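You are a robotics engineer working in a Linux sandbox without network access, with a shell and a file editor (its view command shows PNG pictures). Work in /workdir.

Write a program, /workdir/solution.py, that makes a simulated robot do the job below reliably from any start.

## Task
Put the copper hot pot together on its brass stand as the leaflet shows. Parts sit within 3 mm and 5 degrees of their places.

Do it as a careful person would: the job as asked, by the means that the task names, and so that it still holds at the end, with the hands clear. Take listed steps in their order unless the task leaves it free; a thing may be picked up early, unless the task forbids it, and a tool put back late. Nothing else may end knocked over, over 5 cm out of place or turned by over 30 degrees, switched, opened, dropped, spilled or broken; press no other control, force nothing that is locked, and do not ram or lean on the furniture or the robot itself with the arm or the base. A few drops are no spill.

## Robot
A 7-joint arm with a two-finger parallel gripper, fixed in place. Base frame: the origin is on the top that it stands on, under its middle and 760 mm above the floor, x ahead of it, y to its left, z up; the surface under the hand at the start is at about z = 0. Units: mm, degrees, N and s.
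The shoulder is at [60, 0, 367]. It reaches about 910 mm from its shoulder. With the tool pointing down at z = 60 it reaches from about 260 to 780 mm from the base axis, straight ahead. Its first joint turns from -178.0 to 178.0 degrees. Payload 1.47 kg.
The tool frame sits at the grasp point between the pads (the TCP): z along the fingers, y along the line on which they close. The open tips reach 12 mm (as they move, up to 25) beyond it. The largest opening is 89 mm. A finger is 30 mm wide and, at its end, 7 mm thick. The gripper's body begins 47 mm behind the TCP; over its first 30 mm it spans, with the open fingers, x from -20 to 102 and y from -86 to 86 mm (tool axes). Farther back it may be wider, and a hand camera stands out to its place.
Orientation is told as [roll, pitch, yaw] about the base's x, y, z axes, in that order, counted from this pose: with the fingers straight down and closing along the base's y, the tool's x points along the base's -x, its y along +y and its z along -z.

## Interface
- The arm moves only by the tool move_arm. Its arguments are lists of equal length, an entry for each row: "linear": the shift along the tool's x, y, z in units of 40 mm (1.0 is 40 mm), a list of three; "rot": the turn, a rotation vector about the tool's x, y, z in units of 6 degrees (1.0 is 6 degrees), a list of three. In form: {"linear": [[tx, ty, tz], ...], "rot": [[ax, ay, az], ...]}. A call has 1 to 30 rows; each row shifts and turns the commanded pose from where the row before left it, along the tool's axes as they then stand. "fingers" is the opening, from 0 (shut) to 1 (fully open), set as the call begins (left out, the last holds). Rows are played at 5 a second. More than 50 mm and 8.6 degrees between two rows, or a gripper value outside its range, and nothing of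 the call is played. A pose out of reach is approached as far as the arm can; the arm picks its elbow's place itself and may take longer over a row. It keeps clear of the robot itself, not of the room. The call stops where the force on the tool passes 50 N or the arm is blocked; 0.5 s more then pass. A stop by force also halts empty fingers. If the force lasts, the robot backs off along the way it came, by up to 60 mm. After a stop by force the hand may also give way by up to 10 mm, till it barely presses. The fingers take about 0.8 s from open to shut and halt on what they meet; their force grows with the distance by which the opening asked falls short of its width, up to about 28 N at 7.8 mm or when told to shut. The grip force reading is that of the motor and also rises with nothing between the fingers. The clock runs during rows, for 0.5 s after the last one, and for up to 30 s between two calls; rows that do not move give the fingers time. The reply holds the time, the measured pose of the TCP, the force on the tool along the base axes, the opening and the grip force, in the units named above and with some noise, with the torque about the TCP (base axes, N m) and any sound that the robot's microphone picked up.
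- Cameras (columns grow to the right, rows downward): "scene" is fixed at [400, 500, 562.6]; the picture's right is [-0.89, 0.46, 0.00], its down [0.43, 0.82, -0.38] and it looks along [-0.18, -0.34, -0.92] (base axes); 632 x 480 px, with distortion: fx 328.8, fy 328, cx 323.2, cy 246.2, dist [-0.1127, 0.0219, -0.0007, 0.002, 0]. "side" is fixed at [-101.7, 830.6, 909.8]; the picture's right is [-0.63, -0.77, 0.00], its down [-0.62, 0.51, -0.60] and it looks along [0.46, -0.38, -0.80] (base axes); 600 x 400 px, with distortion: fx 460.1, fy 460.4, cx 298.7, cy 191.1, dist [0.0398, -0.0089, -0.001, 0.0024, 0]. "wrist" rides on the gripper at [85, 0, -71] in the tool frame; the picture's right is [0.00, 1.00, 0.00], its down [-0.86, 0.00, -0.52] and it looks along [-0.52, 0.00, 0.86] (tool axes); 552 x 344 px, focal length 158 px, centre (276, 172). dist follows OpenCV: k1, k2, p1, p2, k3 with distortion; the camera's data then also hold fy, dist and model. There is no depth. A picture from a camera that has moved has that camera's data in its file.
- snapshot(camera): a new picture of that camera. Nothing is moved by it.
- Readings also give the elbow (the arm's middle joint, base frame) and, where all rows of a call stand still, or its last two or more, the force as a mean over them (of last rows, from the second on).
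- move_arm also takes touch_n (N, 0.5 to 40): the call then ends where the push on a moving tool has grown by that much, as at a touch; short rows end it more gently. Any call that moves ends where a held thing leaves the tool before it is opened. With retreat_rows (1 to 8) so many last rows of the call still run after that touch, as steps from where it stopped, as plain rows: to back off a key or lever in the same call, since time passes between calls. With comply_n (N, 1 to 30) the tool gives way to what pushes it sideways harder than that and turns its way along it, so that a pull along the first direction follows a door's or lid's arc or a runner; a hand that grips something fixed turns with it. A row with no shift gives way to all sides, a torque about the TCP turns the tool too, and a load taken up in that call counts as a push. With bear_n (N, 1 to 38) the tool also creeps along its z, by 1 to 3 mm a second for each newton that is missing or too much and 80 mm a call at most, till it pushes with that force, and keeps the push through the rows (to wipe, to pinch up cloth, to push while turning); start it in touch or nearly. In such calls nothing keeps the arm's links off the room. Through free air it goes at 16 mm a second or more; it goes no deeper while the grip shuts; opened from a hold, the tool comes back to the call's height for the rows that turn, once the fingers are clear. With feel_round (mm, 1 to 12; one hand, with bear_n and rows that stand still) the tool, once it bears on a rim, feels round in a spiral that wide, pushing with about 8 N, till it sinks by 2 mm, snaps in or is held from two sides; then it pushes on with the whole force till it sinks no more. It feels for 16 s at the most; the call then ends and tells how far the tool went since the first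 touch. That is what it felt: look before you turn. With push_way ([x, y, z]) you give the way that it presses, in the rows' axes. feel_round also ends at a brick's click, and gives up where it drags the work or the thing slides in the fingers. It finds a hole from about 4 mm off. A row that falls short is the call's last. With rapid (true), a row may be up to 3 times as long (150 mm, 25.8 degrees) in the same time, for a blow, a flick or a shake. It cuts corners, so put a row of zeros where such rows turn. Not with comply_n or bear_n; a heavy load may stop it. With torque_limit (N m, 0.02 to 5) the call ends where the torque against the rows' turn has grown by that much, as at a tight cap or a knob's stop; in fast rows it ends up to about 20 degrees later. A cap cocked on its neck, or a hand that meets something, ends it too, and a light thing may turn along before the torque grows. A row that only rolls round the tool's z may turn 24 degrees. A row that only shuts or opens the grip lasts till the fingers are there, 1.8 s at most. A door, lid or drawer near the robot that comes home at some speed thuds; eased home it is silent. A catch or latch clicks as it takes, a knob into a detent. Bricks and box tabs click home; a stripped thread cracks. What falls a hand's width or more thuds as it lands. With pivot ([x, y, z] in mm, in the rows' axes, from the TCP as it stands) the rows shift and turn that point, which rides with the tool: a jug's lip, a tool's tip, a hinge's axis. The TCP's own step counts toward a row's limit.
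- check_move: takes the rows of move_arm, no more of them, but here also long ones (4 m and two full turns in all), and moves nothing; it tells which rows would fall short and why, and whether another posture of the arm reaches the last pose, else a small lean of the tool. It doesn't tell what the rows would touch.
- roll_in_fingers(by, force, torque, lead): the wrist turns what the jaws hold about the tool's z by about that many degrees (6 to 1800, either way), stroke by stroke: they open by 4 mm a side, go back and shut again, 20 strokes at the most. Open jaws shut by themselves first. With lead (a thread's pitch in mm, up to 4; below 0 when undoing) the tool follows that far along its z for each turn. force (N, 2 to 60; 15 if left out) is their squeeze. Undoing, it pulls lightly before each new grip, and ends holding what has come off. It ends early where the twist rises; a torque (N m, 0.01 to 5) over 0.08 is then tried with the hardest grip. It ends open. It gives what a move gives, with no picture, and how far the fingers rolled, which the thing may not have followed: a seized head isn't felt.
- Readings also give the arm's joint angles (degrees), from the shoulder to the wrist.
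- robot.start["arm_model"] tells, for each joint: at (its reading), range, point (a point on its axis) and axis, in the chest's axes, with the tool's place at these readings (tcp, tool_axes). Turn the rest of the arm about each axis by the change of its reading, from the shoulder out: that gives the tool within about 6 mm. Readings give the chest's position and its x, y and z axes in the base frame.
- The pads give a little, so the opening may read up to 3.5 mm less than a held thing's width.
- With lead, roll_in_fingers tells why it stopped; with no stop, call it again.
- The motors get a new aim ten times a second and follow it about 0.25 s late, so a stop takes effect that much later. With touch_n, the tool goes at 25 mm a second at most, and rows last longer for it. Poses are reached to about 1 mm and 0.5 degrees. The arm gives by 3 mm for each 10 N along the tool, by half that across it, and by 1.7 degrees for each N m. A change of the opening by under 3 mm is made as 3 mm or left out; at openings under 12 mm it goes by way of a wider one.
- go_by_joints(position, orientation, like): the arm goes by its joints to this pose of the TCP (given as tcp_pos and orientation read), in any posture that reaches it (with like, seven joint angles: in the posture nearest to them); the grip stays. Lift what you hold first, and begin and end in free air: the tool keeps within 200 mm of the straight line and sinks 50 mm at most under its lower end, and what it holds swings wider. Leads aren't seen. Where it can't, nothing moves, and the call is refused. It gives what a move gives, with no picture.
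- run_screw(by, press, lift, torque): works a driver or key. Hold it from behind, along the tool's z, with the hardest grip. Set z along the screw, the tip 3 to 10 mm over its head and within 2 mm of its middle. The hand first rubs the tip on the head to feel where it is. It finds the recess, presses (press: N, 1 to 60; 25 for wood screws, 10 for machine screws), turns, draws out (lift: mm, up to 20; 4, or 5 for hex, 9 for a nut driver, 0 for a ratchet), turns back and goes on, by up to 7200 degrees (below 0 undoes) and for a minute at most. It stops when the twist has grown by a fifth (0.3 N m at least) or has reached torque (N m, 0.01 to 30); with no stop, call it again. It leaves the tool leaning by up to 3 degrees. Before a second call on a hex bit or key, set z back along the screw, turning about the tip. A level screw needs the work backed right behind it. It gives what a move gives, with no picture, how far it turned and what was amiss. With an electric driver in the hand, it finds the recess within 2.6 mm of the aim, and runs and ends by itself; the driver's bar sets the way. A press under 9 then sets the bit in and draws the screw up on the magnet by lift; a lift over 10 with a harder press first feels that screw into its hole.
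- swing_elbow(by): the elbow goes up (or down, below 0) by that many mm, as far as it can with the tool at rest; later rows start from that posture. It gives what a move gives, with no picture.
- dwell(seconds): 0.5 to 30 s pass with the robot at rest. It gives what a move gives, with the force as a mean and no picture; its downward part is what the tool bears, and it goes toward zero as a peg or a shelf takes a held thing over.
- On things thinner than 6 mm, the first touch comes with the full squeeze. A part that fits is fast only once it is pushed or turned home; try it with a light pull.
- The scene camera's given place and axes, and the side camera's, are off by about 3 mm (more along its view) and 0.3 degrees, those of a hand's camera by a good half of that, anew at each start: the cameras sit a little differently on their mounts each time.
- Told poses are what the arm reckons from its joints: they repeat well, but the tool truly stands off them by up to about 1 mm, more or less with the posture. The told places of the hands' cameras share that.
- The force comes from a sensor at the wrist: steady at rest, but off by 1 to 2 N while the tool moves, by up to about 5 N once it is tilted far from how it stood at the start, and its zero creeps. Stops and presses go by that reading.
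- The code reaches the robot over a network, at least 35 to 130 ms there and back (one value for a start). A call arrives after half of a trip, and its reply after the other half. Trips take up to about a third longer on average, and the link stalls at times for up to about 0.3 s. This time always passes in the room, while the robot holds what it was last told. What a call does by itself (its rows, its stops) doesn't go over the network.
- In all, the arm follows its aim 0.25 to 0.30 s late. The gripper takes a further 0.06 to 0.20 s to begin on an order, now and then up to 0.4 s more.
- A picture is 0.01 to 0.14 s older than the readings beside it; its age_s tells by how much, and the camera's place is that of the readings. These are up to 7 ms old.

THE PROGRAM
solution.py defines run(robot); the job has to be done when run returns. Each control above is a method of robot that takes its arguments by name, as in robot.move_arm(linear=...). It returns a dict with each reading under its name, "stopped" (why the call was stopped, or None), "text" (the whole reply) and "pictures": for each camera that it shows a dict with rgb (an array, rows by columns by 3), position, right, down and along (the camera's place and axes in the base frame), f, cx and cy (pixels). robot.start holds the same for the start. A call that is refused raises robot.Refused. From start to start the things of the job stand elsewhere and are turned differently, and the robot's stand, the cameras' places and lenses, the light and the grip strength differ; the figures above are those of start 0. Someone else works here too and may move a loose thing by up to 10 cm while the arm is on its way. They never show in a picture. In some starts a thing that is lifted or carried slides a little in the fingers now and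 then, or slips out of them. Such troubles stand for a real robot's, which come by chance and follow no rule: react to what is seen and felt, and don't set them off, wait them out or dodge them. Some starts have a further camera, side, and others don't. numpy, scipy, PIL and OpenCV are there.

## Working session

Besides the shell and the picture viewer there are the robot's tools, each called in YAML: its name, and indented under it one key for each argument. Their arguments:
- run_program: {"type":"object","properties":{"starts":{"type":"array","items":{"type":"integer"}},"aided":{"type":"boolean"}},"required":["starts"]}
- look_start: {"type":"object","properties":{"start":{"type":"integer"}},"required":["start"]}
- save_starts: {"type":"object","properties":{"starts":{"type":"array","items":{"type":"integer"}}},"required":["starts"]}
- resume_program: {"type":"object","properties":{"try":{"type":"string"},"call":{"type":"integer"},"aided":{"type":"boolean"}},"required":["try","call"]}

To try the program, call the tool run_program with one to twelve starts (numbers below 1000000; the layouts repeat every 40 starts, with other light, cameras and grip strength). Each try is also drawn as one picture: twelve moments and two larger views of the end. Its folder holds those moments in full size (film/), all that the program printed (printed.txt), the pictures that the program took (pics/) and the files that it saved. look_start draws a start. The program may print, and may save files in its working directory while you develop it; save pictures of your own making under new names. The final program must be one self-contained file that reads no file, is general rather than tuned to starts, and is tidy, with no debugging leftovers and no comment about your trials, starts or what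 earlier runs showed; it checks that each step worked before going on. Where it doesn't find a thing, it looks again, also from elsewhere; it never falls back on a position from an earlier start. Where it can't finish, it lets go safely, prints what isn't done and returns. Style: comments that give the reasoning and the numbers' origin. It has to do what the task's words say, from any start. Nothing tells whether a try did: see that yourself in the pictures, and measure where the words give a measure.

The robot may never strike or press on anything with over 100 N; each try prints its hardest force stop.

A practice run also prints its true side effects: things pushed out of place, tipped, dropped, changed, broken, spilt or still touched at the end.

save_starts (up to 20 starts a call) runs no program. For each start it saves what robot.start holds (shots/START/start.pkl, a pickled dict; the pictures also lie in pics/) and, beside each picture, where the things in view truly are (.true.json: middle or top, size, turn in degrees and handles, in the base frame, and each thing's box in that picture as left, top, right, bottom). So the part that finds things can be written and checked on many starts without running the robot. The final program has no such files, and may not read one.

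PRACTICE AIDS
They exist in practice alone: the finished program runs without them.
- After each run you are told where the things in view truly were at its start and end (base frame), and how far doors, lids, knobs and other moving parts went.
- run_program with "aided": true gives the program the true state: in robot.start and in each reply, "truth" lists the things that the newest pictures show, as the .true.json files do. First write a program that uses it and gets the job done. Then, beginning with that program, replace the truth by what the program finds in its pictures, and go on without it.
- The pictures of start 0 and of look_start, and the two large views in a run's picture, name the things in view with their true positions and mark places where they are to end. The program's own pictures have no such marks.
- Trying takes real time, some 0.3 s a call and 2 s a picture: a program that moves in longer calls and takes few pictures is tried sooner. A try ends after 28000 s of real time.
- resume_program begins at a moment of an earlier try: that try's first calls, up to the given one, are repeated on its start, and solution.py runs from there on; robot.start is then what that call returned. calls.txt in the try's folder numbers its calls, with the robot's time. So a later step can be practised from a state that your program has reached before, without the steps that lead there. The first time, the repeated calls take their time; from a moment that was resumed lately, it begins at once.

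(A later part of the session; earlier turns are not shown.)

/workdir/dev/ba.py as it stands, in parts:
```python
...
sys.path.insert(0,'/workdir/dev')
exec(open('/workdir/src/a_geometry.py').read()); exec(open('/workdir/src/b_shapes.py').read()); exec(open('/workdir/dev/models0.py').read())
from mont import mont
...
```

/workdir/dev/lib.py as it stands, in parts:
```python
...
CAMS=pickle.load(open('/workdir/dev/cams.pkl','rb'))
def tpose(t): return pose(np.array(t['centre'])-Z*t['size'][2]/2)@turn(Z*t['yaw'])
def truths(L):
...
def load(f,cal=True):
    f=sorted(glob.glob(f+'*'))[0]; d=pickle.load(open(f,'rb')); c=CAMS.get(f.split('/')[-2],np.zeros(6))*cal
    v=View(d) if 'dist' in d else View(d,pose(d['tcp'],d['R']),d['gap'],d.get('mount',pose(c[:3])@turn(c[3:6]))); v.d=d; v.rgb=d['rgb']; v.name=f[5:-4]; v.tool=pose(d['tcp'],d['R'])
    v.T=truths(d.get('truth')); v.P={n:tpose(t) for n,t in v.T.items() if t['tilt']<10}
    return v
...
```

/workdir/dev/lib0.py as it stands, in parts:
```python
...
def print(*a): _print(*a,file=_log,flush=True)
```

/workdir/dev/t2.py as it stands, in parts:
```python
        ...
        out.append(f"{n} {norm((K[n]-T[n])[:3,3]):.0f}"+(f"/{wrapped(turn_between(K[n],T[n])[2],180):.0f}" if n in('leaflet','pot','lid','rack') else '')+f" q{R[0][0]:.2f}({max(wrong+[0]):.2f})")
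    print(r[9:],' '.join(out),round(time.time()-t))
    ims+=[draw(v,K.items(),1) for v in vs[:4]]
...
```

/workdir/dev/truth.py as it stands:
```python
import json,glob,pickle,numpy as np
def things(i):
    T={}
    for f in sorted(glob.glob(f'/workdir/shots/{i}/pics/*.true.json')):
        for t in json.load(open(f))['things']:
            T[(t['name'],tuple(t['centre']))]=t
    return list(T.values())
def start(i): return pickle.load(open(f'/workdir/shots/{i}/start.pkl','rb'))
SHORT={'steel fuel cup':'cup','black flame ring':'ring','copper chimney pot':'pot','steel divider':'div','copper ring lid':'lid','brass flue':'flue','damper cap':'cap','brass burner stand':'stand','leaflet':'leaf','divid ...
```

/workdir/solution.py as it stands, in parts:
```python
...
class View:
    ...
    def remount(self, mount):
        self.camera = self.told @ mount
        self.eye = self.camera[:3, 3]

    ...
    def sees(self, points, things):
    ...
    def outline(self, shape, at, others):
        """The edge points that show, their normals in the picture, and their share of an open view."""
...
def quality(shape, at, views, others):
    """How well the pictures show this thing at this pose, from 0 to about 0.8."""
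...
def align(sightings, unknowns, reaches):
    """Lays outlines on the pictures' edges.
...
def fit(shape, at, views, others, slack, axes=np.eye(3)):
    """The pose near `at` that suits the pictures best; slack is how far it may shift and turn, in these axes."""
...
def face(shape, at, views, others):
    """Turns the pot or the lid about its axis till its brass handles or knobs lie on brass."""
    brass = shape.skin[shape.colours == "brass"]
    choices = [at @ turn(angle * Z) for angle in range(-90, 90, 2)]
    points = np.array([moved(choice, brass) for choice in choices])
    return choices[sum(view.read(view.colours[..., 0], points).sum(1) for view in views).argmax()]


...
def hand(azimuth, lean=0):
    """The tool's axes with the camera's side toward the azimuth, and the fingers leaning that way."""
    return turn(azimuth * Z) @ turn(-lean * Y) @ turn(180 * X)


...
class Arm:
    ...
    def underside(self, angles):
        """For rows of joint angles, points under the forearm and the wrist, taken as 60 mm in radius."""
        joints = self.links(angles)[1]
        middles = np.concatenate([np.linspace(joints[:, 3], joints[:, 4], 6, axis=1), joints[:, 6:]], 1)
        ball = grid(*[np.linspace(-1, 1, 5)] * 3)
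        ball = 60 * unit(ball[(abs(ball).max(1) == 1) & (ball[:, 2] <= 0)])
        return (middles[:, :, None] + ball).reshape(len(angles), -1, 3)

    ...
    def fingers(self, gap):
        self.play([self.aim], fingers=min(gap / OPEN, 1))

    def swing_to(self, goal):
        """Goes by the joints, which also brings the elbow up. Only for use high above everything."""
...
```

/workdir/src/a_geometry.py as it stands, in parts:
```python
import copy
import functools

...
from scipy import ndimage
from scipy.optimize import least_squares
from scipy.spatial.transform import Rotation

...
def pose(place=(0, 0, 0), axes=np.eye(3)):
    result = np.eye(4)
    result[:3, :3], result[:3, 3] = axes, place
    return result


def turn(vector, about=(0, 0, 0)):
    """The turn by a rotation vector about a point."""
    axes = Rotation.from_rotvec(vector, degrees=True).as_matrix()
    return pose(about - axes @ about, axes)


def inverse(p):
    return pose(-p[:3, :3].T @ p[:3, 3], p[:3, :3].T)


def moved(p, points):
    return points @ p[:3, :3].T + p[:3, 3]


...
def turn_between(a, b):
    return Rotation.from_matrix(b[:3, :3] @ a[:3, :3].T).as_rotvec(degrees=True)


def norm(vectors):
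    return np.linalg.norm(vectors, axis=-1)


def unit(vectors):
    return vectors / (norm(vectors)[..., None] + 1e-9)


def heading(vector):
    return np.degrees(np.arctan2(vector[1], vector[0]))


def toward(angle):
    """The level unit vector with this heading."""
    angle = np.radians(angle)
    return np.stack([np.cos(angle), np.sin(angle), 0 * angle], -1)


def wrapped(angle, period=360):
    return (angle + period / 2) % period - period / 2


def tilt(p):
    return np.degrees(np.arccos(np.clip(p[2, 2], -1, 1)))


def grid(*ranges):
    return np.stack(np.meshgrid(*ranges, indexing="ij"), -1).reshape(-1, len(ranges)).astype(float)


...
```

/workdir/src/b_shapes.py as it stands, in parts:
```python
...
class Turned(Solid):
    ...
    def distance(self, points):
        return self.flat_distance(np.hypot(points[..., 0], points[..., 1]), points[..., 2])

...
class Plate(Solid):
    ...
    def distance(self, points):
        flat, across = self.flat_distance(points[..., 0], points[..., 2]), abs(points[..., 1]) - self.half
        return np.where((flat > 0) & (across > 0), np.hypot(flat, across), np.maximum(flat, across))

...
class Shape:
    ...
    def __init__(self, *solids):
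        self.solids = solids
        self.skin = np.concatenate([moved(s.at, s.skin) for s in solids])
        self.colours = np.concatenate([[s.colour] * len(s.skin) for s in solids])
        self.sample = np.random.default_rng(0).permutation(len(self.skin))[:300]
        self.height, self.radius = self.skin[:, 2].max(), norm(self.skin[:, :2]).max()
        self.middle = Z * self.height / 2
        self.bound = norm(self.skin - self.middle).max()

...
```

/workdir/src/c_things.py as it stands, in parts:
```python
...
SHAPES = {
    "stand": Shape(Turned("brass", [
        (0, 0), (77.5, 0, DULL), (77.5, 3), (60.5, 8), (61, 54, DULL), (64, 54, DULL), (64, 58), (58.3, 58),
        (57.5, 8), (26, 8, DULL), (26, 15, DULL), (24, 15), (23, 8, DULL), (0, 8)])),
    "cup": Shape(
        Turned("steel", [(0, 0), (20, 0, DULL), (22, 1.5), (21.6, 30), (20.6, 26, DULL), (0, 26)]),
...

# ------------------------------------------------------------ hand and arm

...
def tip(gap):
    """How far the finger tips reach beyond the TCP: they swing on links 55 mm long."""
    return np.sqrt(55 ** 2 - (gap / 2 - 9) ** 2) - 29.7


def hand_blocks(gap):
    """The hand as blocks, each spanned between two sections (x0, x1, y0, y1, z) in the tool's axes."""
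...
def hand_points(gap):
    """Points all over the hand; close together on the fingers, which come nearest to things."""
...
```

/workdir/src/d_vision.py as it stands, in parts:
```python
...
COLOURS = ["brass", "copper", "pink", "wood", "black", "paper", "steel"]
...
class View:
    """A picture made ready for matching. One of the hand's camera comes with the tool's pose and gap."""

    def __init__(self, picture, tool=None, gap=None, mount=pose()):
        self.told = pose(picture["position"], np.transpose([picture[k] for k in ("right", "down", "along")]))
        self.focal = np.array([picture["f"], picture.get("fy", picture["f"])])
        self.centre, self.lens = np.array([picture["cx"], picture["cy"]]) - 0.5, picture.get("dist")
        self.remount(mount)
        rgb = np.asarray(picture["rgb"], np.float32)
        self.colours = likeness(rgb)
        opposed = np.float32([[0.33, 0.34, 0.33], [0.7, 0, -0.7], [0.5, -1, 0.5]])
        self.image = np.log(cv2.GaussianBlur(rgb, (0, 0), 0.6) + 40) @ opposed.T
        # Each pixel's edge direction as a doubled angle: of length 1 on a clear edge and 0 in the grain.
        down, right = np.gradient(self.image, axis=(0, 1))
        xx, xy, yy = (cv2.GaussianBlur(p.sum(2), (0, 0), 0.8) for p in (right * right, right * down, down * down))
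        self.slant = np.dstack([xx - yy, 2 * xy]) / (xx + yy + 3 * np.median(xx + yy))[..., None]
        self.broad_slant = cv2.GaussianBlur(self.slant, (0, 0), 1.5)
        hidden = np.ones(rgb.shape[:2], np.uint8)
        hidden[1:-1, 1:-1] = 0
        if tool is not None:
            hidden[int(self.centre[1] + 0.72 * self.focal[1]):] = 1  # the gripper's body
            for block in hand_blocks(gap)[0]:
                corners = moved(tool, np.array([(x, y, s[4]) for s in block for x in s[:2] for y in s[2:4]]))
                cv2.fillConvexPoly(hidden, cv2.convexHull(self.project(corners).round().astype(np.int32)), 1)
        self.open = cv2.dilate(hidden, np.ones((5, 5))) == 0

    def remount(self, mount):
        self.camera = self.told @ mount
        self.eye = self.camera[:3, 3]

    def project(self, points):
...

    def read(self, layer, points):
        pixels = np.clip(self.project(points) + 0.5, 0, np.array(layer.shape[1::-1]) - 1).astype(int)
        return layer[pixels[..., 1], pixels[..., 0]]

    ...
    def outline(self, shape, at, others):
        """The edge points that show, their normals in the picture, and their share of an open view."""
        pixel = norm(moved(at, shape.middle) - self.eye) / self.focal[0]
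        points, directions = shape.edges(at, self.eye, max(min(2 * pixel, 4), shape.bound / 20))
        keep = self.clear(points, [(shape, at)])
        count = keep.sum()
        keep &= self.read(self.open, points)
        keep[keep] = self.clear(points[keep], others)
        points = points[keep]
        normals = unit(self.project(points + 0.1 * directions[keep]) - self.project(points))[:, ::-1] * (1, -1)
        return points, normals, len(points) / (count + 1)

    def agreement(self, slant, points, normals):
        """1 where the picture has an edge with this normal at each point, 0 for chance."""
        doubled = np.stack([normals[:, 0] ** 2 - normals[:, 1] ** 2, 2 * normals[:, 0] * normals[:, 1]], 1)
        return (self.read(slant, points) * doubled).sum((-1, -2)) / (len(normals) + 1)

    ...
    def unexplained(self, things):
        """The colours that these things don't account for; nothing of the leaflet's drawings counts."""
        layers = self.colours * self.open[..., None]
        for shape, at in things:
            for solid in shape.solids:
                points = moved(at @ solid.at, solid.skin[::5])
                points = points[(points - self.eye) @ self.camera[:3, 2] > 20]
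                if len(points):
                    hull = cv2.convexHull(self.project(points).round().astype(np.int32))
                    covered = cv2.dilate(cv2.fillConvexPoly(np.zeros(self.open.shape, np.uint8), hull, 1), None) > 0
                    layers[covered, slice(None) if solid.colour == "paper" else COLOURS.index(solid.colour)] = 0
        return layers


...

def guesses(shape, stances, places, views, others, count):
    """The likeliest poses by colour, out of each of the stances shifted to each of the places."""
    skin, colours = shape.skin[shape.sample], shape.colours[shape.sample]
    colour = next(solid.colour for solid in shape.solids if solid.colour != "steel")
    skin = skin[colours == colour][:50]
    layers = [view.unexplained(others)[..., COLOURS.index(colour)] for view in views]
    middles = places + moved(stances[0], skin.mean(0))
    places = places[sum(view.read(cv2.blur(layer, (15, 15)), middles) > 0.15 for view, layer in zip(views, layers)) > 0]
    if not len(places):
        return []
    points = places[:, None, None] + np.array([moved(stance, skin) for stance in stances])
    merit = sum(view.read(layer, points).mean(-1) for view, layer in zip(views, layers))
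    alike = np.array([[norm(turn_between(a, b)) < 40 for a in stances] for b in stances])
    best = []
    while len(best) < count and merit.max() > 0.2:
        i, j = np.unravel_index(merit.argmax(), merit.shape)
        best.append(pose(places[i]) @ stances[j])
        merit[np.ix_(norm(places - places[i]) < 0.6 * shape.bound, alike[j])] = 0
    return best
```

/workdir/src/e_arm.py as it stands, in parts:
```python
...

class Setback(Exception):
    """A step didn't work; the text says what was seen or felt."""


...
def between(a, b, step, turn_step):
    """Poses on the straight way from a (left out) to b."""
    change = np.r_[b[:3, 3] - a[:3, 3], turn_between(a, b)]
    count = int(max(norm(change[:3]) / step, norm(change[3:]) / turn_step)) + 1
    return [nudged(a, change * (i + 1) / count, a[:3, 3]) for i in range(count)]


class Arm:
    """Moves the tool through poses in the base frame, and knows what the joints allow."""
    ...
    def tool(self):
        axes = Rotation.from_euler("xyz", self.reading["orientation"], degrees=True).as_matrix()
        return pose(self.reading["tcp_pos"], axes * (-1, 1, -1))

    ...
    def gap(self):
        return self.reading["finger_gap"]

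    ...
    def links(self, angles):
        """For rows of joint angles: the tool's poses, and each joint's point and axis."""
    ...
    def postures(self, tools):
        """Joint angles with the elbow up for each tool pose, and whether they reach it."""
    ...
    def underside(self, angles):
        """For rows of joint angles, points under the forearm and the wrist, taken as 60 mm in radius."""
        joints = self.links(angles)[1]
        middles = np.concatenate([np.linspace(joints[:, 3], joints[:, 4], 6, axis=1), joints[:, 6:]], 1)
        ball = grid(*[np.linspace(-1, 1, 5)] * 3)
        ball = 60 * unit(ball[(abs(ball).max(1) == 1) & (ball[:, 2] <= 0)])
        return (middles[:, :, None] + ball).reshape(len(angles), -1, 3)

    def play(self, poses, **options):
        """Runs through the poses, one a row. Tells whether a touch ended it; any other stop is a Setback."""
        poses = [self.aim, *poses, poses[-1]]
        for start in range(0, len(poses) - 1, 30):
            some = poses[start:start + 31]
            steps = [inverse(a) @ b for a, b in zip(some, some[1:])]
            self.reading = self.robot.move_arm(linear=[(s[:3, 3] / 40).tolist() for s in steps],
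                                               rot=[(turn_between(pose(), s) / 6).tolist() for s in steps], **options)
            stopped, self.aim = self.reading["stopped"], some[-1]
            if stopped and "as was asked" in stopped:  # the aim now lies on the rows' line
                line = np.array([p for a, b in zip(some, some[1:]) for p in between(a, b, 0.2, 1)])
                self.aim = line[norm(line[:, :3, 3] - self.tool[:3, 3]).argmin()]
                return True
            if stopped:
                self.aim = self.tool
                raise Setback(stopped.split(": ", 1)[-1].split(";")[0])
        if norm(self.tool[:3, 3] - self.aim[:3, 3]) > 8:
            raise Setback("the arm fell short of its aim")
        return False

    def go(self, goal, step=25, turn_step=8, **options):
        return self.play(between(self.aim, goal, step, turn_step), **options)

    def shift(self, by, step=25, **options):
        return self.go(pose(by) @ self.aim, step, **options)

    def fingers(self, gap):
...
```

```bash
cd /workdir && python3 - <<'E'
import re
def sub(f,a,b):
    s=open(f).read(); assert a in s,(f,a); open(f,'w').write(s.replace(a,b))
sub('src/a_geometry.py','import copy\n','import collections\nimport copy\n')
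sub('src/a_geometry.py','from scipy.optimize import least_squares\n','')
f='src/d_vision.py'
sub(f,'''    """A picture made ready for matching. One of the hand's camera comes with the tool's pose and gap."""

    def __init__(self, picture, tool=None, gap=None, mount=pose()):''','''    """A picture made ready for matching. The hulls are sets of points round what the robot hides in it."""

    def __init__(self, picture, hulls, mount=pose()):''')
s=open(f).read(); a=s.index("        hidden = np.ones(rgb.shape"); b=s.index("    def remount")
s=s[:a]+'''        self.open = np.zeros(rgb.shape[:2], bool)
        self.open[3:-3, 3:-3] = True
        for hull in hulls:
            self.open &= ~self.cover(hull)

'''+s[b:]
s=s.replace('''    def read(self, layer, points):''','''    def cover(self, points):
        """The pixels within the points' hull, and two more all round."""
        mask = np.zeros(self.open.shape, np.uint8)
        points = points[(points - self.eye) @ self.camera[:3, 2] > 10]
        if len(points):
            cv2.fillConvexPoly(mask, cv2.convexHull(self.project(points).round().astype(np.int32)), 1)
        return cv2.dilate(mask, np.ones((5, 5))) > 0

    def read(self, layer, points):''')
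a=s.index("                points = moved(at @ solid.at, solid.skin[::5])"); b=s.index("        return layers")
s=s[:a]+'''                layer = slice(None) if solid.colour == "paper" else COLOURS.index(solid.colour)
                layers[self.cover(moved(at @ solid.at, solid.skin[::5])), layer] = 0
'''+s[b:]
s=s.replace('''        doubled = np.stack([normals[:, 0] ** 2 - normals[:, 1] ** 2, 2 * normals[:, 0] * normals[:, 1]], 1)
        return (self.read(slant, points) * doubled).sum((-1, -2)) / (len(normals) + 1)''','''        x, y = np.moveaxis(normals, -1, 0)
        doubled = np.stack([x * x - y * y, 2 * x * y], -1)
        return (self.read(slant, points) * doubled).sum((-1, -2)) / (x.shape[-1] + 1)''')
s=s.replace('''        points = points[keep]
        normals = unit(self.project(points + 0.1 * directions[keep]) - self.project(points))[:, ::-1] * (1, -1)
        return points, normals, len(points) / (count + 1)
''','''        return points[keep], self.normals(points[keep], directions[keep]), keep.sum() / (count + 1)

    def normals(self, points, directions):
        return unit(self.project(points + 0.1 * directions) - self.project(points))[..., ::-1] * (1, -1)
''')
a=s.index("def guesses")
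s=s[:a]+'''def guesses(shape, stances, places, views, others, count):
    """Of each stance shifted to each place, those with most of the thing's colour on it and least round it."""
    skin, colours = shape.skin[shape.sample], shape.colours[shape.sample]
    colour = next(solid.colour for solid in shape.solids if solid.colour != "steel")
    skin = skin[colours == colour][:50]
    layers = [(view, view.unexplained(others)[..., COLOURS.index(colour)]) for view in views]
    middles = places + moved(stances[0], skin.mean(0))
    places = places[sum(view.read(cv2.blur(layer, (15, 15)), middles) for view, layer in layers) > 0.15]
    merit = np.zeros((len(places), len(stances)))
    for j, stance in enumerate(stances):
        for sign, points in (1, skin), (-1, 1.7 * skin - 0.7 * skin.mean(0)):
            points = places[:, None] + moved(stance, points)
            merit[:, j] += sign * sum(view.read(layer, points).mean(-1) for view, layer in layers)
    best = []
    while len(best) < count and merit.max(initial=0) > 0.1:
        i, j = np.unravel_index(merit.argmax(), merit.shape)
        best.append(pose(places[i]) @ stances[j])
        alike = [norm(turn_between(stance, stances[j])) < 40 for stance in stances]
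        merit[np.ix_(norm(places - places[i]) < 0.4 * shape.bound, alike)] = 0
    return best


def edge_heading(views, inside, roughly):
    """The heading of the table's edge that lies to the right when one looks roughly along it from inside."""
    headings = roughly + np.arange(-40, 40, 0.5)
    ahead = toward(headings)[:, None, None]
    points = inside + np.cross(ahead, Z) * np.arange(90, 450, 4)[:, None, None] + ahead * np.arange(-400, 400, 20)[:, None]
    merit = sum(view.agreement(view.broad_slant * view.open[..., None], points, view.normals(points, ahead))
                for view in views)
    return headings[merit.max(1).argmax()]


'''
open(f,'w').write(s)
f='src/e_arm.py'
sub(f,'''    def play(self''','''    def hulls(self, camera):
        """Sets of points round the pieces of the robot that a camera sees."""
        if camera == "wrist":  # the fingers, and the gripper's body across the foot of the picture
            blocks = hand_blocks(self.gap)[0] + [[(-20, 28, -200, 200, -47), (-20, 28, -200, 200, -80)]]
            return [moved(self.tool, np.concatenate([grid(s[:2], s[2:4], s[4:]) for s in block])) for block in blocks]
        joints = [*self.links(np.array([self.reading["joint angles"]]))[1][0], self.tool[:3, 3]]
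        return [np.r_[a + 80 * BALL, b + 80 * BALL] for a, b in zip([self.foot] + joints, joints)]

    def play(self''')
sub(f,'''        ball = grid(*[np.linspace(-1, 1, 5)] * 3)
        ball = 60 * unit(ball[(abs(ball).max(1) == 1) & (ball[:, 2] <= 0)])
        return (middles[:, :, None] + ball).reshape(len(angles), -1, 3)''','''        return (middles[:, :, None] + 60 * BALL[BALL[:, 2] <= 0]).reshape(len(angles), -1, 3)''')
sub(f,'''class Setback''','''BALL = unit(np.array([p for p in grid(*[range(-2, 3)] * 3) if abs(p).max() == 2]))


class Setback''')
sub(f,'''    def go(self, goal, step=25, turn_step=8, **options):
        return self.play(between(self.aim, goal, step, turn_step), **options)

    def shift(self, by, step=25, **options):
        return self.go(pose(by) @ self.aim, step, **options)
''','''    def go(self, *way, step=25, **options):
        """Goes straight from pose to pose, in rows of at most `step` mm and 8 degrees."""
        fine = [p for a, b in zip((self.aim,) + way, way) for p in between(a, b, step / 5, 1.6)]
        rows = [self.aim]
        for now, following in zip(fine, fine[1:]):
            if norm((following - rows[-1])[:3, 3]) > step or norm(turn_between(rows[-1], following)) > 8:
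                rows.append(now)
        return self.play(rows[1:] + fine[-1:], **options)
''')
sub('src/a_geometry.py','''def inverse(p):''','''def raised(p, height):
    return pose(height * Z) @ p


def inverse(p):''')
sub('src/a_geometry.py','''def norm(vectors):''','''def apart(a, b):
    return norm(a[:3, 3] - b[:3, 3])


def norm(vectors):''')
sub(f,'norm((following - rows[-1])[:3, 3])','apart(rows[-1], following)')
sub(f,'norm(self.tool[:3, 3] - self.aim[:3, 3])','apart(self.tool, self.aim)')
sub('dev/lib.py',"    v=View(d) if 'dist' in d else View(d,pose(d['tcp'],d['R']),d['gap'],d.get('mount',pose(c[:3])@turn(c[3:6])));","""    ARM.reading=dict(tcp_pos=d['tcp'],orientation=Rotation.from_matrix(d['R']*(-1,1,-1)).as_euler('xyz',degrees=True),finger_gap=d['gap']); ARM.reading['joint angles']=d['joints'] if 'joints' in d else ARM.postures([ARM.tool])[0][0]
    v=View(d,ARM.hulls('scene')) if 'dist' in d else View(d,ARM.hulls('wrist'),d.get('mount',pose(c[:3])@turn(c[3:6])));""")
sub('dev/lib.py',"def tpose","import types,truth\nARM=Arm(types.SimpleNamespace(start=truth.start(0)))\ndef tpose")
sub('dev/t2.py',"    print(r[9:]","    out.append('edge %.1f'%wrapped(edge_heading(vs,K['stand'][:3,3],heading(K['leaflet'][:,0]))-heading(T['stand'][:,0])))\n    print(r[9:]")
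E
timeout 500 python3 dev/t2.py
```

```text
start1 leaflet 5/0 q0.85(0.52) stand 0 q0.78(0.34) pot 2/-0 q0.65(0.07) lid 2/1 q0.80(0.06) rack 0/-1 q0.64(0.44) cup 1 q0.74(0.00) flue 2 q0.77(0.00) cap 1 q0.70(0.00) ring 1 q0.60(0.00) edge 0.5 11
start11 leaflet 13/8 q0.47(0.47) stand 1 q0.85(0.57) pot 2/1 q0.73(0.16) lid 3/0 q0.84(0.10) rack 2/0 q0.78(0.50) cup 2 q0.85(0.00) flue 2 q0.84(0.00) cap 2 q0.62(0.00) ring 3 q0.71(0.00) edge 0.0 12
start12 leaflet 2/1 q0.89(0.36) stand 1 q0.84(0.47) pot 1/-0 q0.68(0.11) lid 2/-0 q0.88(0.08) rack 1/-0 q0.69(0.49) cup 1 q0.80(0.00) flue 2 q0.80(0.00) cap 2 q0.69(0.00) ring 2 q0.70(0.00) edge 0.3 12
start14 leaflet 2/-0 q0.89(0.54) stand 1 q0.84(0.50) pot 2/-1 q0.73(0.28) lid 2/-0 q0.80(0.06) rack 2/1 q0.71(0.44) cup 2 q0.77(0.00) flue 2 q0.79(0.00) cap 2 q0.55(0.00) ring 2 q0.64(0.00) edge 0.0 13
start2 leaflet 0/0 q0.48(0.10) stand 2 q0.82(0.44) pot 2/0 q0.75(0.10) lid 1/0 q0.81(0.00) rack 2/0 q0.76(0.45) cup 1 q0.84(0.00) flue 2 q0.81(0.11) cap 2 q0.60(0.00) ring 3 q0.69(0.00) edge -0.2 13
start4 leaflet 2/-0 q0.72(0.29) stand 1 q0.85(0.46) pot 2/-1 q0.75(0.20) lid 2/1 q0.85(0.13) rack 2/-1 q0.74(0.48) cup 1 q0.81(0.00) flue 3 q0.83(0.18) cap 0 q0.57(0.00) ring 2 q0.76(0.00) edge 0.2 12
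start7 leaflet 72/-1 q0.41(0.41) stand 2 q0.83(0.35) pot 1/1 q0.69(0.19) lid 2/-0 q0.84(0.15) rack 2/0 q0.70(0.39) cup 2 q0.78(0.00) flue 3 q0.80(0.10) cap 3 q0.69(0.00) ring 2 q0.67(0.00) edge 0.2 18
start8 leaflet 5/-1 q0.92(0.28) stand 3 q0.84(0.51) pot 2/0 q0.68(0.12) lid 3/1 q0.83(0.11) rack 2/-1 q0.51(0.36) cup 3 q0.66(0.00) flue 2 q0.65(0.00) cap 2 q0.49(0.00) ring 3 q0.68(0.00) edge 0.0 10
```

```bash
cd /workdir && python3 - <<'E'
def sub(f,a,b):
    s=open(f).read(); assert a in s,(f,a); open(f,'w').write(s.replace(a,b))
sub('src/c_things.py','''# ------------------------------------------------------------ hand and arm''','''# A grip: the width there, how low on the part the fingers may reach, and how much higher than
# that a leaning pad's edge may cross the part's axis (a third of the band that can be held).
Grip = collections.namedtuple("Grip", "width low rise")
# A step of the leaflet: what the part goes on, where on that, how deep it goes in, after what turn
# it looks the same again, the tilts at which it can lie on the table, and its grips, the best first.
Step = collections.namedtuple("Step", "base seat depth period tilts grips")
ROUND = 15  # a round part is tried at every 15 degrees
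STEPS = {
    "cup": Step("stand", 8 * Z, 7, ROUND, (0, 90, 180), [Grip(43.6, 12, 6), Grip(43.6, 4, 9)]),
    "ring": Step("cup", 22 * Z, 8, ROUND, (0, 90, 180), [Grip(51.2, 2.5, 2.5)]),
    "pot": Step("stand", 50 * Z, 8, 180, (0,), [Grip(45.6, 58, 12), Grip(44.8, 70, 10)]),
    "first divider": Step("pot", (50.3, 0, 12), 48, 360, (90, -90), [Grip(3, 20, 7)]),
    "second divider": Step("pot", (50.3, 0, 12), 48, 360, (90, -90), [Grip(3, 20, 7)]),
    "lid": Step("pot", 54 * Z, 37, 180, (0,), [Grip(53, 25.5, 4)]),
    "flue": Step("pot", 100 * Z, 12, ROUND, (0, 93.5, 180), [Grip(43.7, 14, 15), Grip(41.5, 34, 10)]),
    "cap": Step("flue", 58 * Z, 8, ROUND, (0, 124, 180), [Grip(16, 16, 4), Grip(42, 3, 2)]),
}
DIVIDERS = "first divider", "second divider"

# ------------------------------------------------------------ hand and arm''')
E
cat > src/f_scene.py <<'E'
# --------------------------------------------------------- where things are

SEEN = 0.42  # the least quality that counts as a sighting


class Scene:
    """Every thing's pose, kept up to date from pictures."""

    def __init__(self, arm):
        self.arm, self.mount = arm, pose()
        self.at = {"pedestal": pose()}
        self.on = {}  # what a part sits in, where it doesn't stand on the table

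    def look(self, camera="wrist"):
        picture = self.arm.robot.snapshot(camera=camera)["pictures"][camera]
        return View(picture, self.arm.hulls(camera), self.mount if camera == "wrist" else pose())

    def others(self, *names):
        return [(SHAPES[name], at) for name, at in self.at.items() if name not in names]

    def middle(self, name):
        return moved(self.at[name], SHAPES[name].middle)

    def bottom(self, name):
        return self.bottom(self.on[name]) if name in self.on else name

    def refit(self, name, views, slack, axes=np.eye(3)):
        """Corrects a thing's pose within the slack. Tells whether the pictures show it there."""
        shape, others = SHAPES[name], self.others(name)
        at = fit(shape, self.at[name], views, others, slack, axes)
        if quality(shape, at, views, others) < SEEN:
            return False
        self.at[name] = unspun(at, self.at[name]) if shape.round else at
        return True

    def search(self, name, views, stances, places, others, slack):
        """The best of these stances at these places, as (quality, pose)."""
        shape, found = SHAPES[name], [(0, None)]
        for at in guesses(shape, stances, places, views, others, 5):
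            at = fit(shape, at, views, others, slack)
            if name in ("pot", "lid"):
                at = face(shape, at, views)
            at = fit(shape, at, views, others, slack, trials=2000)
            found.append((quality(shape, at, views, others), at))
        return max(found, key=lambda entry: entry[0])

    def search_table(self, name, views, tilts, centre, reach):
        """Seeks a thing that rests on the table at one of these tilts."""
        shape = SHAPES[name]
        stances = [turn(angle * X) for angle in tilts]
        stances = [raised(turn(angle * Z) @ stance, -moved(stance, shape.skin)[:, 2].min()) for stance in stances
                   for angle in ([0] if shape.round and abs(stance[2, 2]) > 0.99 else range(0, 360, 15))]
        pitch = shape.bound / 8
        span = np.arange(-reach, reach, pitch)
        return self.search(name, views, stances, grid(span + centre[0], span + centre[1], [0]), self.others(name),
                           (1.5 * pitch + 2, 1.5 * pitch + 2, 0, 0, 0, 10))

    def refresh(self, view, held=None):
        """Finds again what this picture should show and doesn't: someone may have moved it by 10 cm."""
        views = [view]
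        for name in [name for name in self.at if name not in ("pedestal", held, *DIVIDERS)]:
            shape, at, others = SHAPES[name], self.at[name], self.others(name)
            if view.outline(shape, at, others)[2] < 0.5 or quality(shape, at, [view], others) > 0.3:
                continue
            views[1:] = views[1:] or [self.look("scene")]
            stack = [other for other in self.at if self.bottom(other) == self.bottom(name)]
            middle, pitch = self.middle(name), shape.bound / 8
            stances = [turn(angle * Z, middle) @ at for angle in ([0] if shape.round else range(-45, 46, 15))]
            span = np.arange(-120, 120, pitch)
            merit, now = self.search(name, views, stances, grid(span, span, [0]), self.others(*stack),
                                     (pitch + 3, pitch + 3, 0, 0, 0, 10 * (not shape.round)))
            if merit > SEEN and apart(now, at) > 4:
                print(f"The {name} has moved by {apart(now, at):.0f} mm.")
                for other in stack:
                    self.at[other] = now @ inverse(at) @ self.at[other]

    def calibrate(self, views):
        """Finds how the hand's camera sits on its mount, from pictures of the stand taken all round."""
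        start, others = self.at["stand"], self.others("stand")
        spread = np.array([1.5, 1.5, 2, 0.2, 0.2, 0.2, 4, 4, 0.5])  # the mount's stated errors, and the stand's

        def sightings(y):
            change = spread * y
            self.mount, self.at["stand"] = pose(change[:3]) @ turn(change[3:6]), pose(change[6:]) @ start
            for view in views:
                view.remount(self.mount)
            return [(view, SHAPES["stand"], self.at["stand"], others) for view in views]

        sightings(align(sightings, np.zeros(9), (5, 3, 2, 1.5)))

    def outside(self, places):
        """How far places lie outside the ground that the things stood on, which is surely table."""
        return np.array([-cv2.pointPolygonTest(self.ground, tuple(place[:2]), True) for place in places])

    def mark_ground(self):
        feet = [moved(at, shape.skin[shape.skin[:, 2] < 10]) for shape, at in self.others("pedestal")]
        self.ground = cv2.convexHull(np.concatenate(feet)[:, :2].astype(np.float32))

    def skyline(self, held):
        """A function that tells for points how high things stand within 15 mm of them."""
        heights, cell = np.zeros((600, 600), np.float32), 4

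        def cells(points):
            return tuple(np.moveaxis(np.clip(points[..., :2] / cell + 300, 0, 599).astype(int), -1, 0))

        for shape, at in self.others(held):
            skin = moved(at, shape.skin)
            np.maximum.at(heights, cells(skin), skin[:, 2])
        heights = cv2.dilate(heights, cv2.getStructuringElement(cv2.MORPH_ELLIPSE, (9, 9)))
        return lambda points: heights[cells(points)]


E
cat > src/g_plan.py <<'E'
# ---------------------------------------------------------------- planning

SPARE = 16  # by so much the fingers open beyond a part's width

# How a part is moved: the grip's width, the tool's pose on the part, and the part's pose at the end.
Move = collections.namedtuple("Move", "cost width hold goal")


def hold(grip, lean):
    """The tool's pose on a part: the pads' lowest corner at the grip's height, and their ends across its axis."""
    sine, cosine = np.sin(np.radians(abs(lean))), np.cos(np.radians(lean))
    side = 1 if lean >= 0 else -1
    beside = min(16 * cosine - 8 * sine, grip.rise * cosine / (sine + 1e-9))
    return pose((-side * beside, 0, grip.low)) @ hand(0, lean) @ pose((16 * side, 0, -tip(grip.width)))


def awkwardness(arm, scene, name, tools, width):
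    """For each tool pose, how tight it is for the open hand and for the joints; infinite where it won't do."""
    angles, reached = arm.postures(tools)
    own = raised(pose(), tip(width) - tip(width + SPARE))[:3, 3] + hand_points(width + SPARE)
    points, under = np.array([moved(tool, own) for tool in tools]), arm.underside(angles)
    # The tips' place is known to a millimetre; farther up, the hand's model is rough and needs more room.
    need = np.minimum(1.5 + 0.15 * (tip(width) - own[:, 2]), 10)
    need = np.r_[need, need[::3], [10] * under.shape[1]]
    points = np.concatenate([points, points[:, ::3] + 25 * Z, under], 1)  # also on the way down
    rooms = [(shape.distance(at, points) / need).min(1) for shape, at in scene.others(name)]
    rooms = np.array(rooms + [(points[..., 2] / need).min(1)])
    cost = 3 * (np.maximum(3 - rooms, 0) ** 2).sum(0) + (angles[:, 6] / 80) ** 4 + (angles[:, 4] / 30) ** 2
    return np.where(reached & (rooms.min(0) >= 1), cost + np.maximum(55 - angles[:, 3], 0) / 3, np.inf)


def best_move(arm, scene, name, goals, period):
    """The handiest way to take a part and set it at one of the goals, turned by any multiple of the period."""
    spins = np.arange(0, 360, 180 if name in DIVIDERS else ROUND)
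    change = spins[None] - spins[:, None]
    best = Move(np.inf, None, None, None)
    for lean in 0, 15, -15, 30, -30, 45, -45, 60, -60, 75, -75:
        for rank, grip in enumerate(STEPS[name].grips):
            least = 0.4 * abs(lean) + 5 * (lean < 0) + 10 * rank  # leaning back puts the camera low
            if least >= best.cost:
                continue
            holds = [turn(spin * Z) @ hold(grip, lean) for spin in spins]
            taking = least + awkwardness(arm, scene, name, scene.at[name] @ holds, grip.width)
            if name in DIVIDERS:
                taking[1] += 20  # held this way round, the chimney hides it from the camera
            for goal in goals if taking.min() < best.cost else ():
                cost = taking[:, None] + awkwardness(arm, scene, name, goal @ holds, grip.width)
                cost[change % period != 0] = np.inf
                i, j = np.unravel_index(cost.argmin(), cost.shape)
                if cost[i, j] < best.cost:
                    best = Move(cost[i, j], grip.width, holds[i], goal @ turn(change[i, j] * Z))
    return best


def free_spot(arm, scene, name):
    """A roomy place on the table in easy reach, and if possible on the way from a part to the stand."""
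    radius, span = SHAPES[name].radius, np.arange(-700, 700, 15)
    spots = arm.foot + grid(span, span, [0])
    spots = spots[abs(norm(spots - arm.foot) - 480) < 180]  # where the hand gets down upright
    spots = spots[scene.outside(spots) < -radius]
    skins = np.concatenate([moved(at, shape.skin[::10]) for shape, at in scene.others(name)])
    room = KDTree(skins[:, :2]).query(spots[:, :2])[0] - radius
    detour = norm(spots - scene.middle(name)) + norm(spots - scene.middle("stand"))
    return pose(spots[(detour + 15 * np.maximum(50 - room, 0)).argmin()])


def route(arm, scene, goal, held=None):
    """Poses that lead the hand, and what it holds, past or over everything to the goal or to above it.

    A part is carried close over the table, and round things rather than over them, so that it
    does no harm if it falls.
    """
    ends = []
    for end in arm.aim, goal:  # as lean and roll against the arm, so the wrist never turns through its stop
        own = turn(-arm.azimuth(end[:3, 3]) * Z) @ end
        lean = unit(np.cross(own[:3, 2], Z)) * (180 - tilt(own))
        ends.append([*end[:3, 3], *lean, heading((turn(-lean) @ own)[:, 0])])
    chord = (goal - arm.aim)[:3, 3] * (1, 1, 0)
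    shares = np.linspace(0, 1, int(max(norm(chord) / 8, abs(np.diff(ends, axis=0)[0, 3:]).max() / 5)) + 2)
    stations = np.linspace(*ends, len(shares))
    body = hand_points(round(arm.gap))
    if held:
        body = np.r_[body, moved(inverse(arm.tool) @ scene.at[held], SHAPES[held].skin[::2])]
    skyline, choices = scene.skyline(held), []
    for bow in (0, 0.15, -0.15, 0.3, -0.3, 0.45, -0.45) if norm(chord) > 100 else (0,):
        places = stations[:, :3] + bow * np.outer(np.sin(np.pi * shares), np.cross(Z, chord))
        way = np.array([pose(place) @ turn(arm.azimuth(place) * Z) @ turn(station[3:6]) @ hand(station[6])
                        for place, station in zip(places, stations)])
        angles, reached = arm.postures(way)
        points = np.concatenate([[moved(p, body) for p in way], arm.underside(angles)], 1)
        tops = skyline(points)
        heights = places[:, 2] + (tops + np.where(tops > 0, 28, 20) - points[..., 2]).max(1)
        if not held:  # an empty hand keeps above the parts, wherever someone may have put them
            heights = np.maximum(heights, max(min(places[[0, -1], 2]), min(norm(chord), 170)))
        heights = np.minimum(np.maximum.accumulate(heights), np.maximum.accumulate(heights[::-1])[::-1])  # no dips
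        way[:, 2, 3] = heights
        cost = (1 + 2.5 * bow ** 2) * heights.mean() + 1000 * (~reached).mean()
        choices.append((cost + (5 * max(scene.outside(places).max(), 0) if held else 0), way))
    way = min(choices, key=lambda choice: choice[0])[1]
    return [*way, goal] if goal[2, 3] > way[-1, 2, 3] else way


E
cat > src/h_job.py <<'E'
# ----------------------------------------------------------------- the job

TRIES = 8  # for each part


class Job:
    def __init__(self, robot):
        self.arm = Arm(robot)
        self.scene = Scene(self.arm)
        self.held = None  # the part in the fingers
        self.grasp = None  # its pose in the tool's axes
        self.origin = None  # where it was taken from, and what it sat in there
        self.square = None  # the heading of the table's edge
        self.done = []

    # Getting about

    def go(self, *way, **options):
        try:
            return self.arm.go(*way, **options)
        finally:
            if self.held:
                self.scene.at[self.held] = self.arm.tool @ self.grasp

    def travel(self, goal):
        self.go(*route(self.arm, self.scene, goal, self.held), step=22 if self.held else 35)

    def creep(self, goal):
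        """Goes slowly where nothing should be in the way."""
        if self.go(goal, step=5, touch_n=8):
            self.go(raised(self.arm.aim, 10))
            raise Setback("something was in the hand's way")

    def views_from(self, tool):
        """Two pictures with the camera on different sides, which together tell depth; ends at or above the pose."""
        roll = self.arm.postures([tool])[0][0, 6]
        views = []
        for angle in (-75 if roll > 0 else 75), 0:
            self.travel(tool @ turn(angle * Z))
            views.append(self.scene.look())
        return views

    def over(self, place, height):
        """A tool pose for looking down on a place, within the arm's easy reach."""
        azimuth, radius = self.arm.azimuth(place), np.clip(norm((place - self.arm.foot)[:2]), 280, 690)
        return pose(self.arm.foot + radius * toward(azimuth) + height * Z) @ hand(azimuth)

    # Finding things

    def sweep(self, radius, azimuths):
        """Pictures of the whole table, from well above the leaflet, which is 265 mm high."""
        arm, views = self.arm, []
        self.go(raised(arm.aim, max(380 - arm.aim[2, 3], 0)))
        for azimuth in sorted(azimuths, reverse=bool(arm.azimuth(arm.aim[:3, 3]) > np.mean(azimuths))):
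            arm.swing_to(pose(arm.foot + radius * toward(azimuth) + 380 * Z) @ hand(azimuth, 15))
            views.append(self.scene.look())
        return views + [self.scene.look("scene")]

    def survey(self):
        arm, scene, views = self.arm, self.scene, []
        missing = ["leaflet", "stand", "pot", "lid", "rack", "cup", "flue", "cap", "ring"]  # what hides most first
        for radius, azimuths in (460, (-50, -10, 30, 70)), (560, range(-70, 100, 40)), (380, range(-80, 90, 40)):
            views = self.sweep(radius, azimuths)
            for name in list(missing):
                merit, at = scene.search_table(name, views, (0,), arm.foot, 900)
                if merit > SEEN:
                    scene.at[name] = at
                    missing.remove(name)
            if not missing:
                break
        else:
            raise Setback("not found: " + ", ".join(missing))
        # The dividers stand in the rack's two slots, 48 mm apart, each with its cut corner clockwise.
        for name, angle in zip(DIVIDERS, (0, 180)):
            scene.at[name], scene.on[name] = scene.at["rack"] @ turn(angle * Z) @ pose((0, 24, 6)), "rack"
        scene.mark_ground()
        self.square = edge_heading(views, scene.at["stand"][:3, 3], heading(scene.at["leaflet"][:, 0]))
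        arm.swing_to(self.over(scene.middle("stand"), 380))
        self.calibrate()

    def calibrate(self):
        scene = self.scene
        for _ in range(3):
            before, views = scene.at["stand"], []
            for height, roll in (220, 0), (110, -85), (110, 85), (110, 0):
                self.travel(self.over(scene.middle("stand"), height) @ turn(roll * Z))
                views.append(scene.look())
            scene.refresh(views[-1])
            if apart(scene.at["stand"], before) < 8:
                return scene.calibrate(views)
        raise Setback("the stand doesn't stay in one place")

    def find(self, name):
        """Finds a part that has fallen or isn't where it was: near by, and else anywhere on the table."""
        scene, shape, last = self.scene, SHAPES[name], self.scene.middle(name)
        for reach in 200, 900:
            if reach == 200:
                views = self.views_from(self.over(last, last[2] + 110))
            else:
                self.travel(self.over(scene.middle("stand"), 380))
                views = self.sweep(480, range(-70, 100, 40))
            scene.refresh(views[1], name)
            others = scene.others(name)
            found = [fit(shape, at, views, others, (6, 6, 6, 8, 8, 8)) for at in [scene.at[name]] + self.seats(name)]
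            found = [(quality(shape, at, views, others), at) for at in found]
            if name not in DIVIDERS:
                found.append(scene.search_table(name, views, STEPS[name].tilts, last, reach))
            merit, at = max(found, key=lambda entry: entry[0])
            if merit > SEEN:
                scene.at[name] = at
                return
        raise Setback(f"the {name} is nowhere to be seen")

    # Putting a part in its place

    def seats(self, name):
        """The poses in which a part is in its place."""
        step, at = STEPS[name], self.scene.at
        # The leaflet shows the handles toward the reader and away, and the dividers and knobs across.
        base = pose(at[step.base][:3, 3]) @ turn((heading(at["pot"][:, 0]) if step.base == "pot" else self.square) * Z)
        if name not in DIVIDERS:
            return [base @ pose(step.seat)]
        slots = [base @ turn(angle * Z) @ pose(step.seat) for angle in (0, 180)]
        return [slot for slot in slots if all(apart(slot, at[other]) > 20 for other in self.done if other in DIVIDERS)]

    def seat_like(self, name, like):
        """Of the poses in which a part is in its place, the nearest to this one."""
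        seat, period = min(self.seats(name), key=lambda seat: apart(seat, like)), STEPS[name].period
        if SHAPES[name].round:
            return unspun(seat, like)
        return seat @ turn(period * round(heading((inverse(seat) @ like)[:, 0]) / period) * Z)

    def seated(self, name):
        at = self.scene.at[name]
        seat = self.seat_like(name, at)
        return apart(at, seat) < 3 and norm(turn_between(at, seat)) < 5

    def take(self, name, move):
        arm, scene = self.arm, self.scene
        arm.fingers(move.width + SPARE)
        planned = scene.at[name]
        self.travel(raised(planned @ move.hold, 55))
        scene.refresh(scene.look())
        if apart(scene.at[name], planned) > 8:
            return False
        views = self.views_from(raised(planned @ move.hold, 55))
        if not scene.refit(name, views, (7, 7, 1, 0, 0, 6)):
            raise Setback(f"the {name} isn't where it was")
        self.creep(raised(scene.at[name] @ move.hold, 45))
        self.creep(scene.at[name] @ move.hold)
        close = scene.look()
        if quality(SHAPES[name], scene.at[name], [close], scene.others(name)) < -1:
            raise Setback(f"the {name} isn't between the fingers")
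        arm.fingers(0)
        if abs(arm.gap - move.width) > min(3.5, move.width / 2):
            raise Setback(f"the fingers shut to {arm.gap:.1f} mm on the {name}")
        self.held, self.origin = name, (scene.at[name], scene.on.pop(name, None))
        self.grasp = inverse(arm.tool) @ scene.at[name]
        self.grasp[1, 3] = 0  # the pads centre it
        return True

    def check_grasp(self, view):
        """Sees whether the held part has slid or swung between the pads."""
        name, tool = self.held, self.arm.tool
        shape, at, others = SHAPES[name], tool @ self.grasp, self.scene.others(name)
        spin = 0 if shape.round or name in DIVIDERS else 1
        fits = [fit(shape, at, [view], others, slack, tool[:3, :3], 1500)
                for slack in ((1, 0.3, 0.3, 0, 0.3, spin), (4, 0.3, 5, 0, 5, 5 * spin), (14, 0.3, 25, 0, 15, 25 * spin))]
        merits = [quality(shape, p, [view], others) - 0.05 * i for i, p in enumerate(fits)]
        best = int(np.argmax(merits))
        if best and merits[best] > 0.3:
            print(f"The {name} has slid by {apart(fits[best], at):.0f} mm in the fingers.")
            self.scene.at[name] = unspun(fits[best], at) if shape.round else fits[best]
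            self.grasp = inverse(tool) @ self.scene.at[name]

    def lower(self, goal, depth):
        """Lowers the held part till it rests. Tells how far above the goal that is."""
        tool = goal @ inverse(self.grasp)
        self.go(raised(tool, self.arm.aim[2, 3] - tool[2, 3]), step=5)
        touch = 10 if self.held == "pot" else 5  # the pot's own 5 N come off the hand first
        self.go(raised(tool, -6), step=3, touch_n=touch)
        return self.scene.at[self.held][2, 3] - goal[2, 3]

    def release(self):
        self.arm.fingers(self.arm.gap + SPARE)
        self.held = None
        self.go(raised(self.arm.aim, 50), step=12)

    def set_down(self, goal, base=None):
        name = self.held
        self.travel(goal @ inverse(self.grasp))
        self.lower(goal, 0)
        self.release()
        self.scene.at[name] = goal
        if base:
            self.scene.on[name] = base

    def insert(self, goal):
        arm, scene, name, step = self.arm, self.scene, self.held, STEPS[self.held]
        for offset in (0, 0, 0), (0, 0, 0), (1.5, 0, 0), (-1.5, 0, 0), (0, 1.5, 0), (0, -1.5, 0):
            self.travel(raised(goal, step.depth + 12) @ inverse(self.grasp))
            view = scene.look()
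            self.check_grasp(view)
            scene.refresh(view, name)
            goal, before = self.seat_like(name, goal), goal
            if apart(goal, before) > 8:
                continue
            if self.lower(pose(arm.aim[:3, :3] @ offset) @ goal, step.depth) < 3:
                self.release()
                scene.at[name] = goal
                return
        raise Setback(f"the {name} doesn't go down into its place")

    def check(self, name):
        """Tells from two pictures whether a part sits in its place."""
        scene = self.scene
        top = moved(scene.at[name], SHAPES[name].height * Z)
        views = self.views_from(self.over(top, top[2] + 55))
        if not scene.refit(name, views, (3, 3, 4, 3, 3, 4)):
            raise Setback(f"the {name} isn't seen in its place")
        return self.seated(name)

    def let_go(self):
        """Frees the hand after a setback; what it still holds goes back where it was."""
        if self.held and self.arm.gap > 1.5:
            try:
                return self.set_down(*self.origin)
            except Setback as setback:
                print(f"While putting it back, {setback}.")
        self.held = None
        self.release()

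    def bring(self, name):
        """Moves a part to its place, or nearer to it where no one grip suits both ends."""
        arm, scene = self.arm, self.scene
        move = best_move(arm, scene, name, self.seats(name), STEPS[name].period)
        direct = move.cost < 40 or name in DIVIDERS
        if not direct:
            nearer = best_move(arm, scene, name, [free_spot(arm, scene, name)], ROUND)
            direct = move.cost < nearer.cost + 25
            move = move if direct else nearer
        if move.hold is None:
            raise Setback(f"the hand can't get at the {name}")
        if self.take(name, move):
            goal = move.goal
            self.insert(goal) if direct else self.set_down(goal)

    def fit_part(self, name):
        lost = False
        for _ in range(TRIES):
            try:
                if lost:
                    self.find(name)
                    lost = False
                if not self.seated(name):
                    self.bring(name)
                if self.seated(name) and self.check(name):
                    self.scene.on[name] = STEPS[name].base
                    self.done.append(name)
                    return
            except Setback as setback:
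                print(f"Setback with the {name}: {setback}.")
                if "left the tool" in str(setback):
                    self.held = None
                self.let_go()
                lost = True
        raise Setback(f"the {name} isn't in its place after {TRIES} tries")


def run(robot):
    job = Job(robot)
    try:
        job.survey()
        for name in STEPS:
            job.fit_part(name)
        job.go(raised(job.arm.aim, 80))
        print("The hot pot is put together.")
    except (Setback, robot.Refused) as trouble:
        print(f"Stopped: {trouble}. Not done: {', '.join(name for name in STEPS if name not in job.done)}.")
E
python3 - <<'E'
def sub(f,a,b):
    s=open(f).read(); assert a in s,(f,a); open(f,'w').write(s.replace(a,b))
sub('src/a_geometry.py','from scipy.spatial.transform','from scipy.spatial import KDTree\nfrom scipy.spatial.transform')
sub('src/a_geometry.py','def apart(a, b):','''def unspun(p, like):
    """A pose turned about its own z till it is as near to another as it gets."""
    own = inverse(p) @ like
    return p @ turn(heading((own[0, 0] + own[1, 1], own[1, 0] - own[0, 1])) * Z)


def apart(a, b):''')
sub('src/b_shapes.py','        self.solids = solids\n','        self.solids, self.round = solids, all(isinstance(s, Turned) and not s.at[:3, 3].any() for s in solids)\n')
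E
cat > dev/spy.py <<'E'


# ---- development wrapper: logs and saves, changes nothing
import pickle,sys,time,traceback
np.set_printoptions(precision=1,suppress=True,linewidth=200)
_L=open('log.txt','w'); _S=dict(n=0,T=None)
def log(*a): print(f"[{_S['n']-1:03d} t{_S['arm'].reading['time']:.0f} c{_S.get('c',0)}]",*a,file=_L,flush=True)
def _wrap(cls,name,after):
    f=getattr(cls,name) if isinstance(cls,type) else cls[name]
    def g(*a,**k):
        pre=dict(_S['scene'].at) if 'scene' in _S else None
        r=f(*a,**k); after(r,pre,*a,**k); return r
    setattr(cls,name,g) if isinstance(cls,type) else cls.__setitem__(name,g)
def _d(a,b): return f"{(b-a)[:3,3]} {turn_between(a,b)}"
def _p(a): return 'None' if a is None else f"{a[:3,3]} yaw {heading(a[:,0]):.1f} tilt {tilt(a):.1f}"
_wrap(Scene,'__init__',lambda r,pre,s,arm:_S.update(scene=s,arm=arm))
_wrap(Job,'__init__',lambda r,pre,s,robot:_S.update(job=s))
_wrap(globals(),'quality',lambda r,pre,*a:_S.setdefault('q',[]).append(round(float(r),2)))
_wrap(globals(),'fit',lambda r,pre,*a,**k:_S.setdefault('f',[]).append((a[1],r)))
_wrap(Scene,'refit',lambda r,pre,s,n,*a,**k:log('refit',n,r,_S['q'][-1],_d(pre[n],s.at[n]) if r else _d(*_S['f'][-1])))
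_wrap(Scene,'search',lambda r,pre,s,n,*a,**k:log('search',n,round(r[0],2),_p(r[1])))
_wrap(Scene,'calibrate',lambda r,pre,s,*a:log('mount',s.mount[:3,3],turn_between(pose(),s.mount)*10,'stand',_p(s.at['stand'])))
_wrap(globals(),'best_move',lambda r,pre,arm,s,n,*a:log('move',n,round(r.cost,1),r.width,r.hold is not None and (f"lean {np.degrees(np.arcsin(r.hold[2,0])):.0f}",arm.postures([s.at[n]@r.hold,r.goal@r.hold])[0][:,6].round().tolist(),_p(r.goal))))
_wrap(Job,'lower',lambda r,pre,s,*a,**k:log('lower',s.held,round(r,1),s.arm.reading['force'],s.arm.reading['stopped'] is not None,'gap',s.arm.gap))
_wrap(Job,'take',lambda r,pre,s,n,m:log('take',n,r,'q',_S['q'][-1],'gap',s.arm.gap,s.arm.reading['force']))
_wrap(Job,'check_grasp',lambda r,pre,s,*a:log('grasp',s.held,_S['q'][-3:],*[_d(inverse(s.arm.tool)@a,inverse(s.arm.tool)@b) for a,b in _S['f'][-3:]]))
_wrap(Job,'check',lambda r,pre,s,n:log('CHECK',n,r,_d(s.seat_like(n,_S['f'][-1][1]),_S['f'][-1][1])))
class _R:
    def __init__(s,r): s.r=r; s.start=r.start; s.Refused=r.Refused
    def __getattr__(s,n):
        def g(**k):
            r=getattr(s.r,n)(**k); _S['c']=_S.get('c',0)+1
            if r.get('stopped') and 'as was asked' not in r['stopped']: log('STOP',r['stopped'],r['tcp_pos'],r['force'])
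            if n=='snapshot':
                a=_S['arm']; d=dict(r['pictures'][k['camera']]); j=_S['job']
                d.update(tcp=a.tool[:3,3],R=a.tool[:3,:3],truth=r.get('truth'),gap=a.gap,joints=a.reading['joint angles'],mount=_S['scene'].mount,at=dict(_S['scene'].at),held=j.held,call=_S['c'],state=(dict(j.scene.on),list(j.done),j.square,getattr(j.scene,'ground',None)))
                who=[f.name for f in traceback.extract_stack() if f.name not in('g','look','views_from','<listcomp>')][-1]
                pickle.dump(d,open(f"v_{_S['n']:03d}_{who}.pkl",'wb')); _S['n']+=1
            return r
        return g
_run=run; _print=print
def print(*a,**k):
    _print(*a,**k)
    if not k: log('SAY',*a)
def run(robot):
    t=time.process_time(); _run(_R(robot)); log('cpu',time.process_time()-t)
E
cat src/*.py dev/spy.py > solution.py; python3 -c "import solution"; rm -f log.txt
```

```text
(no output)
```

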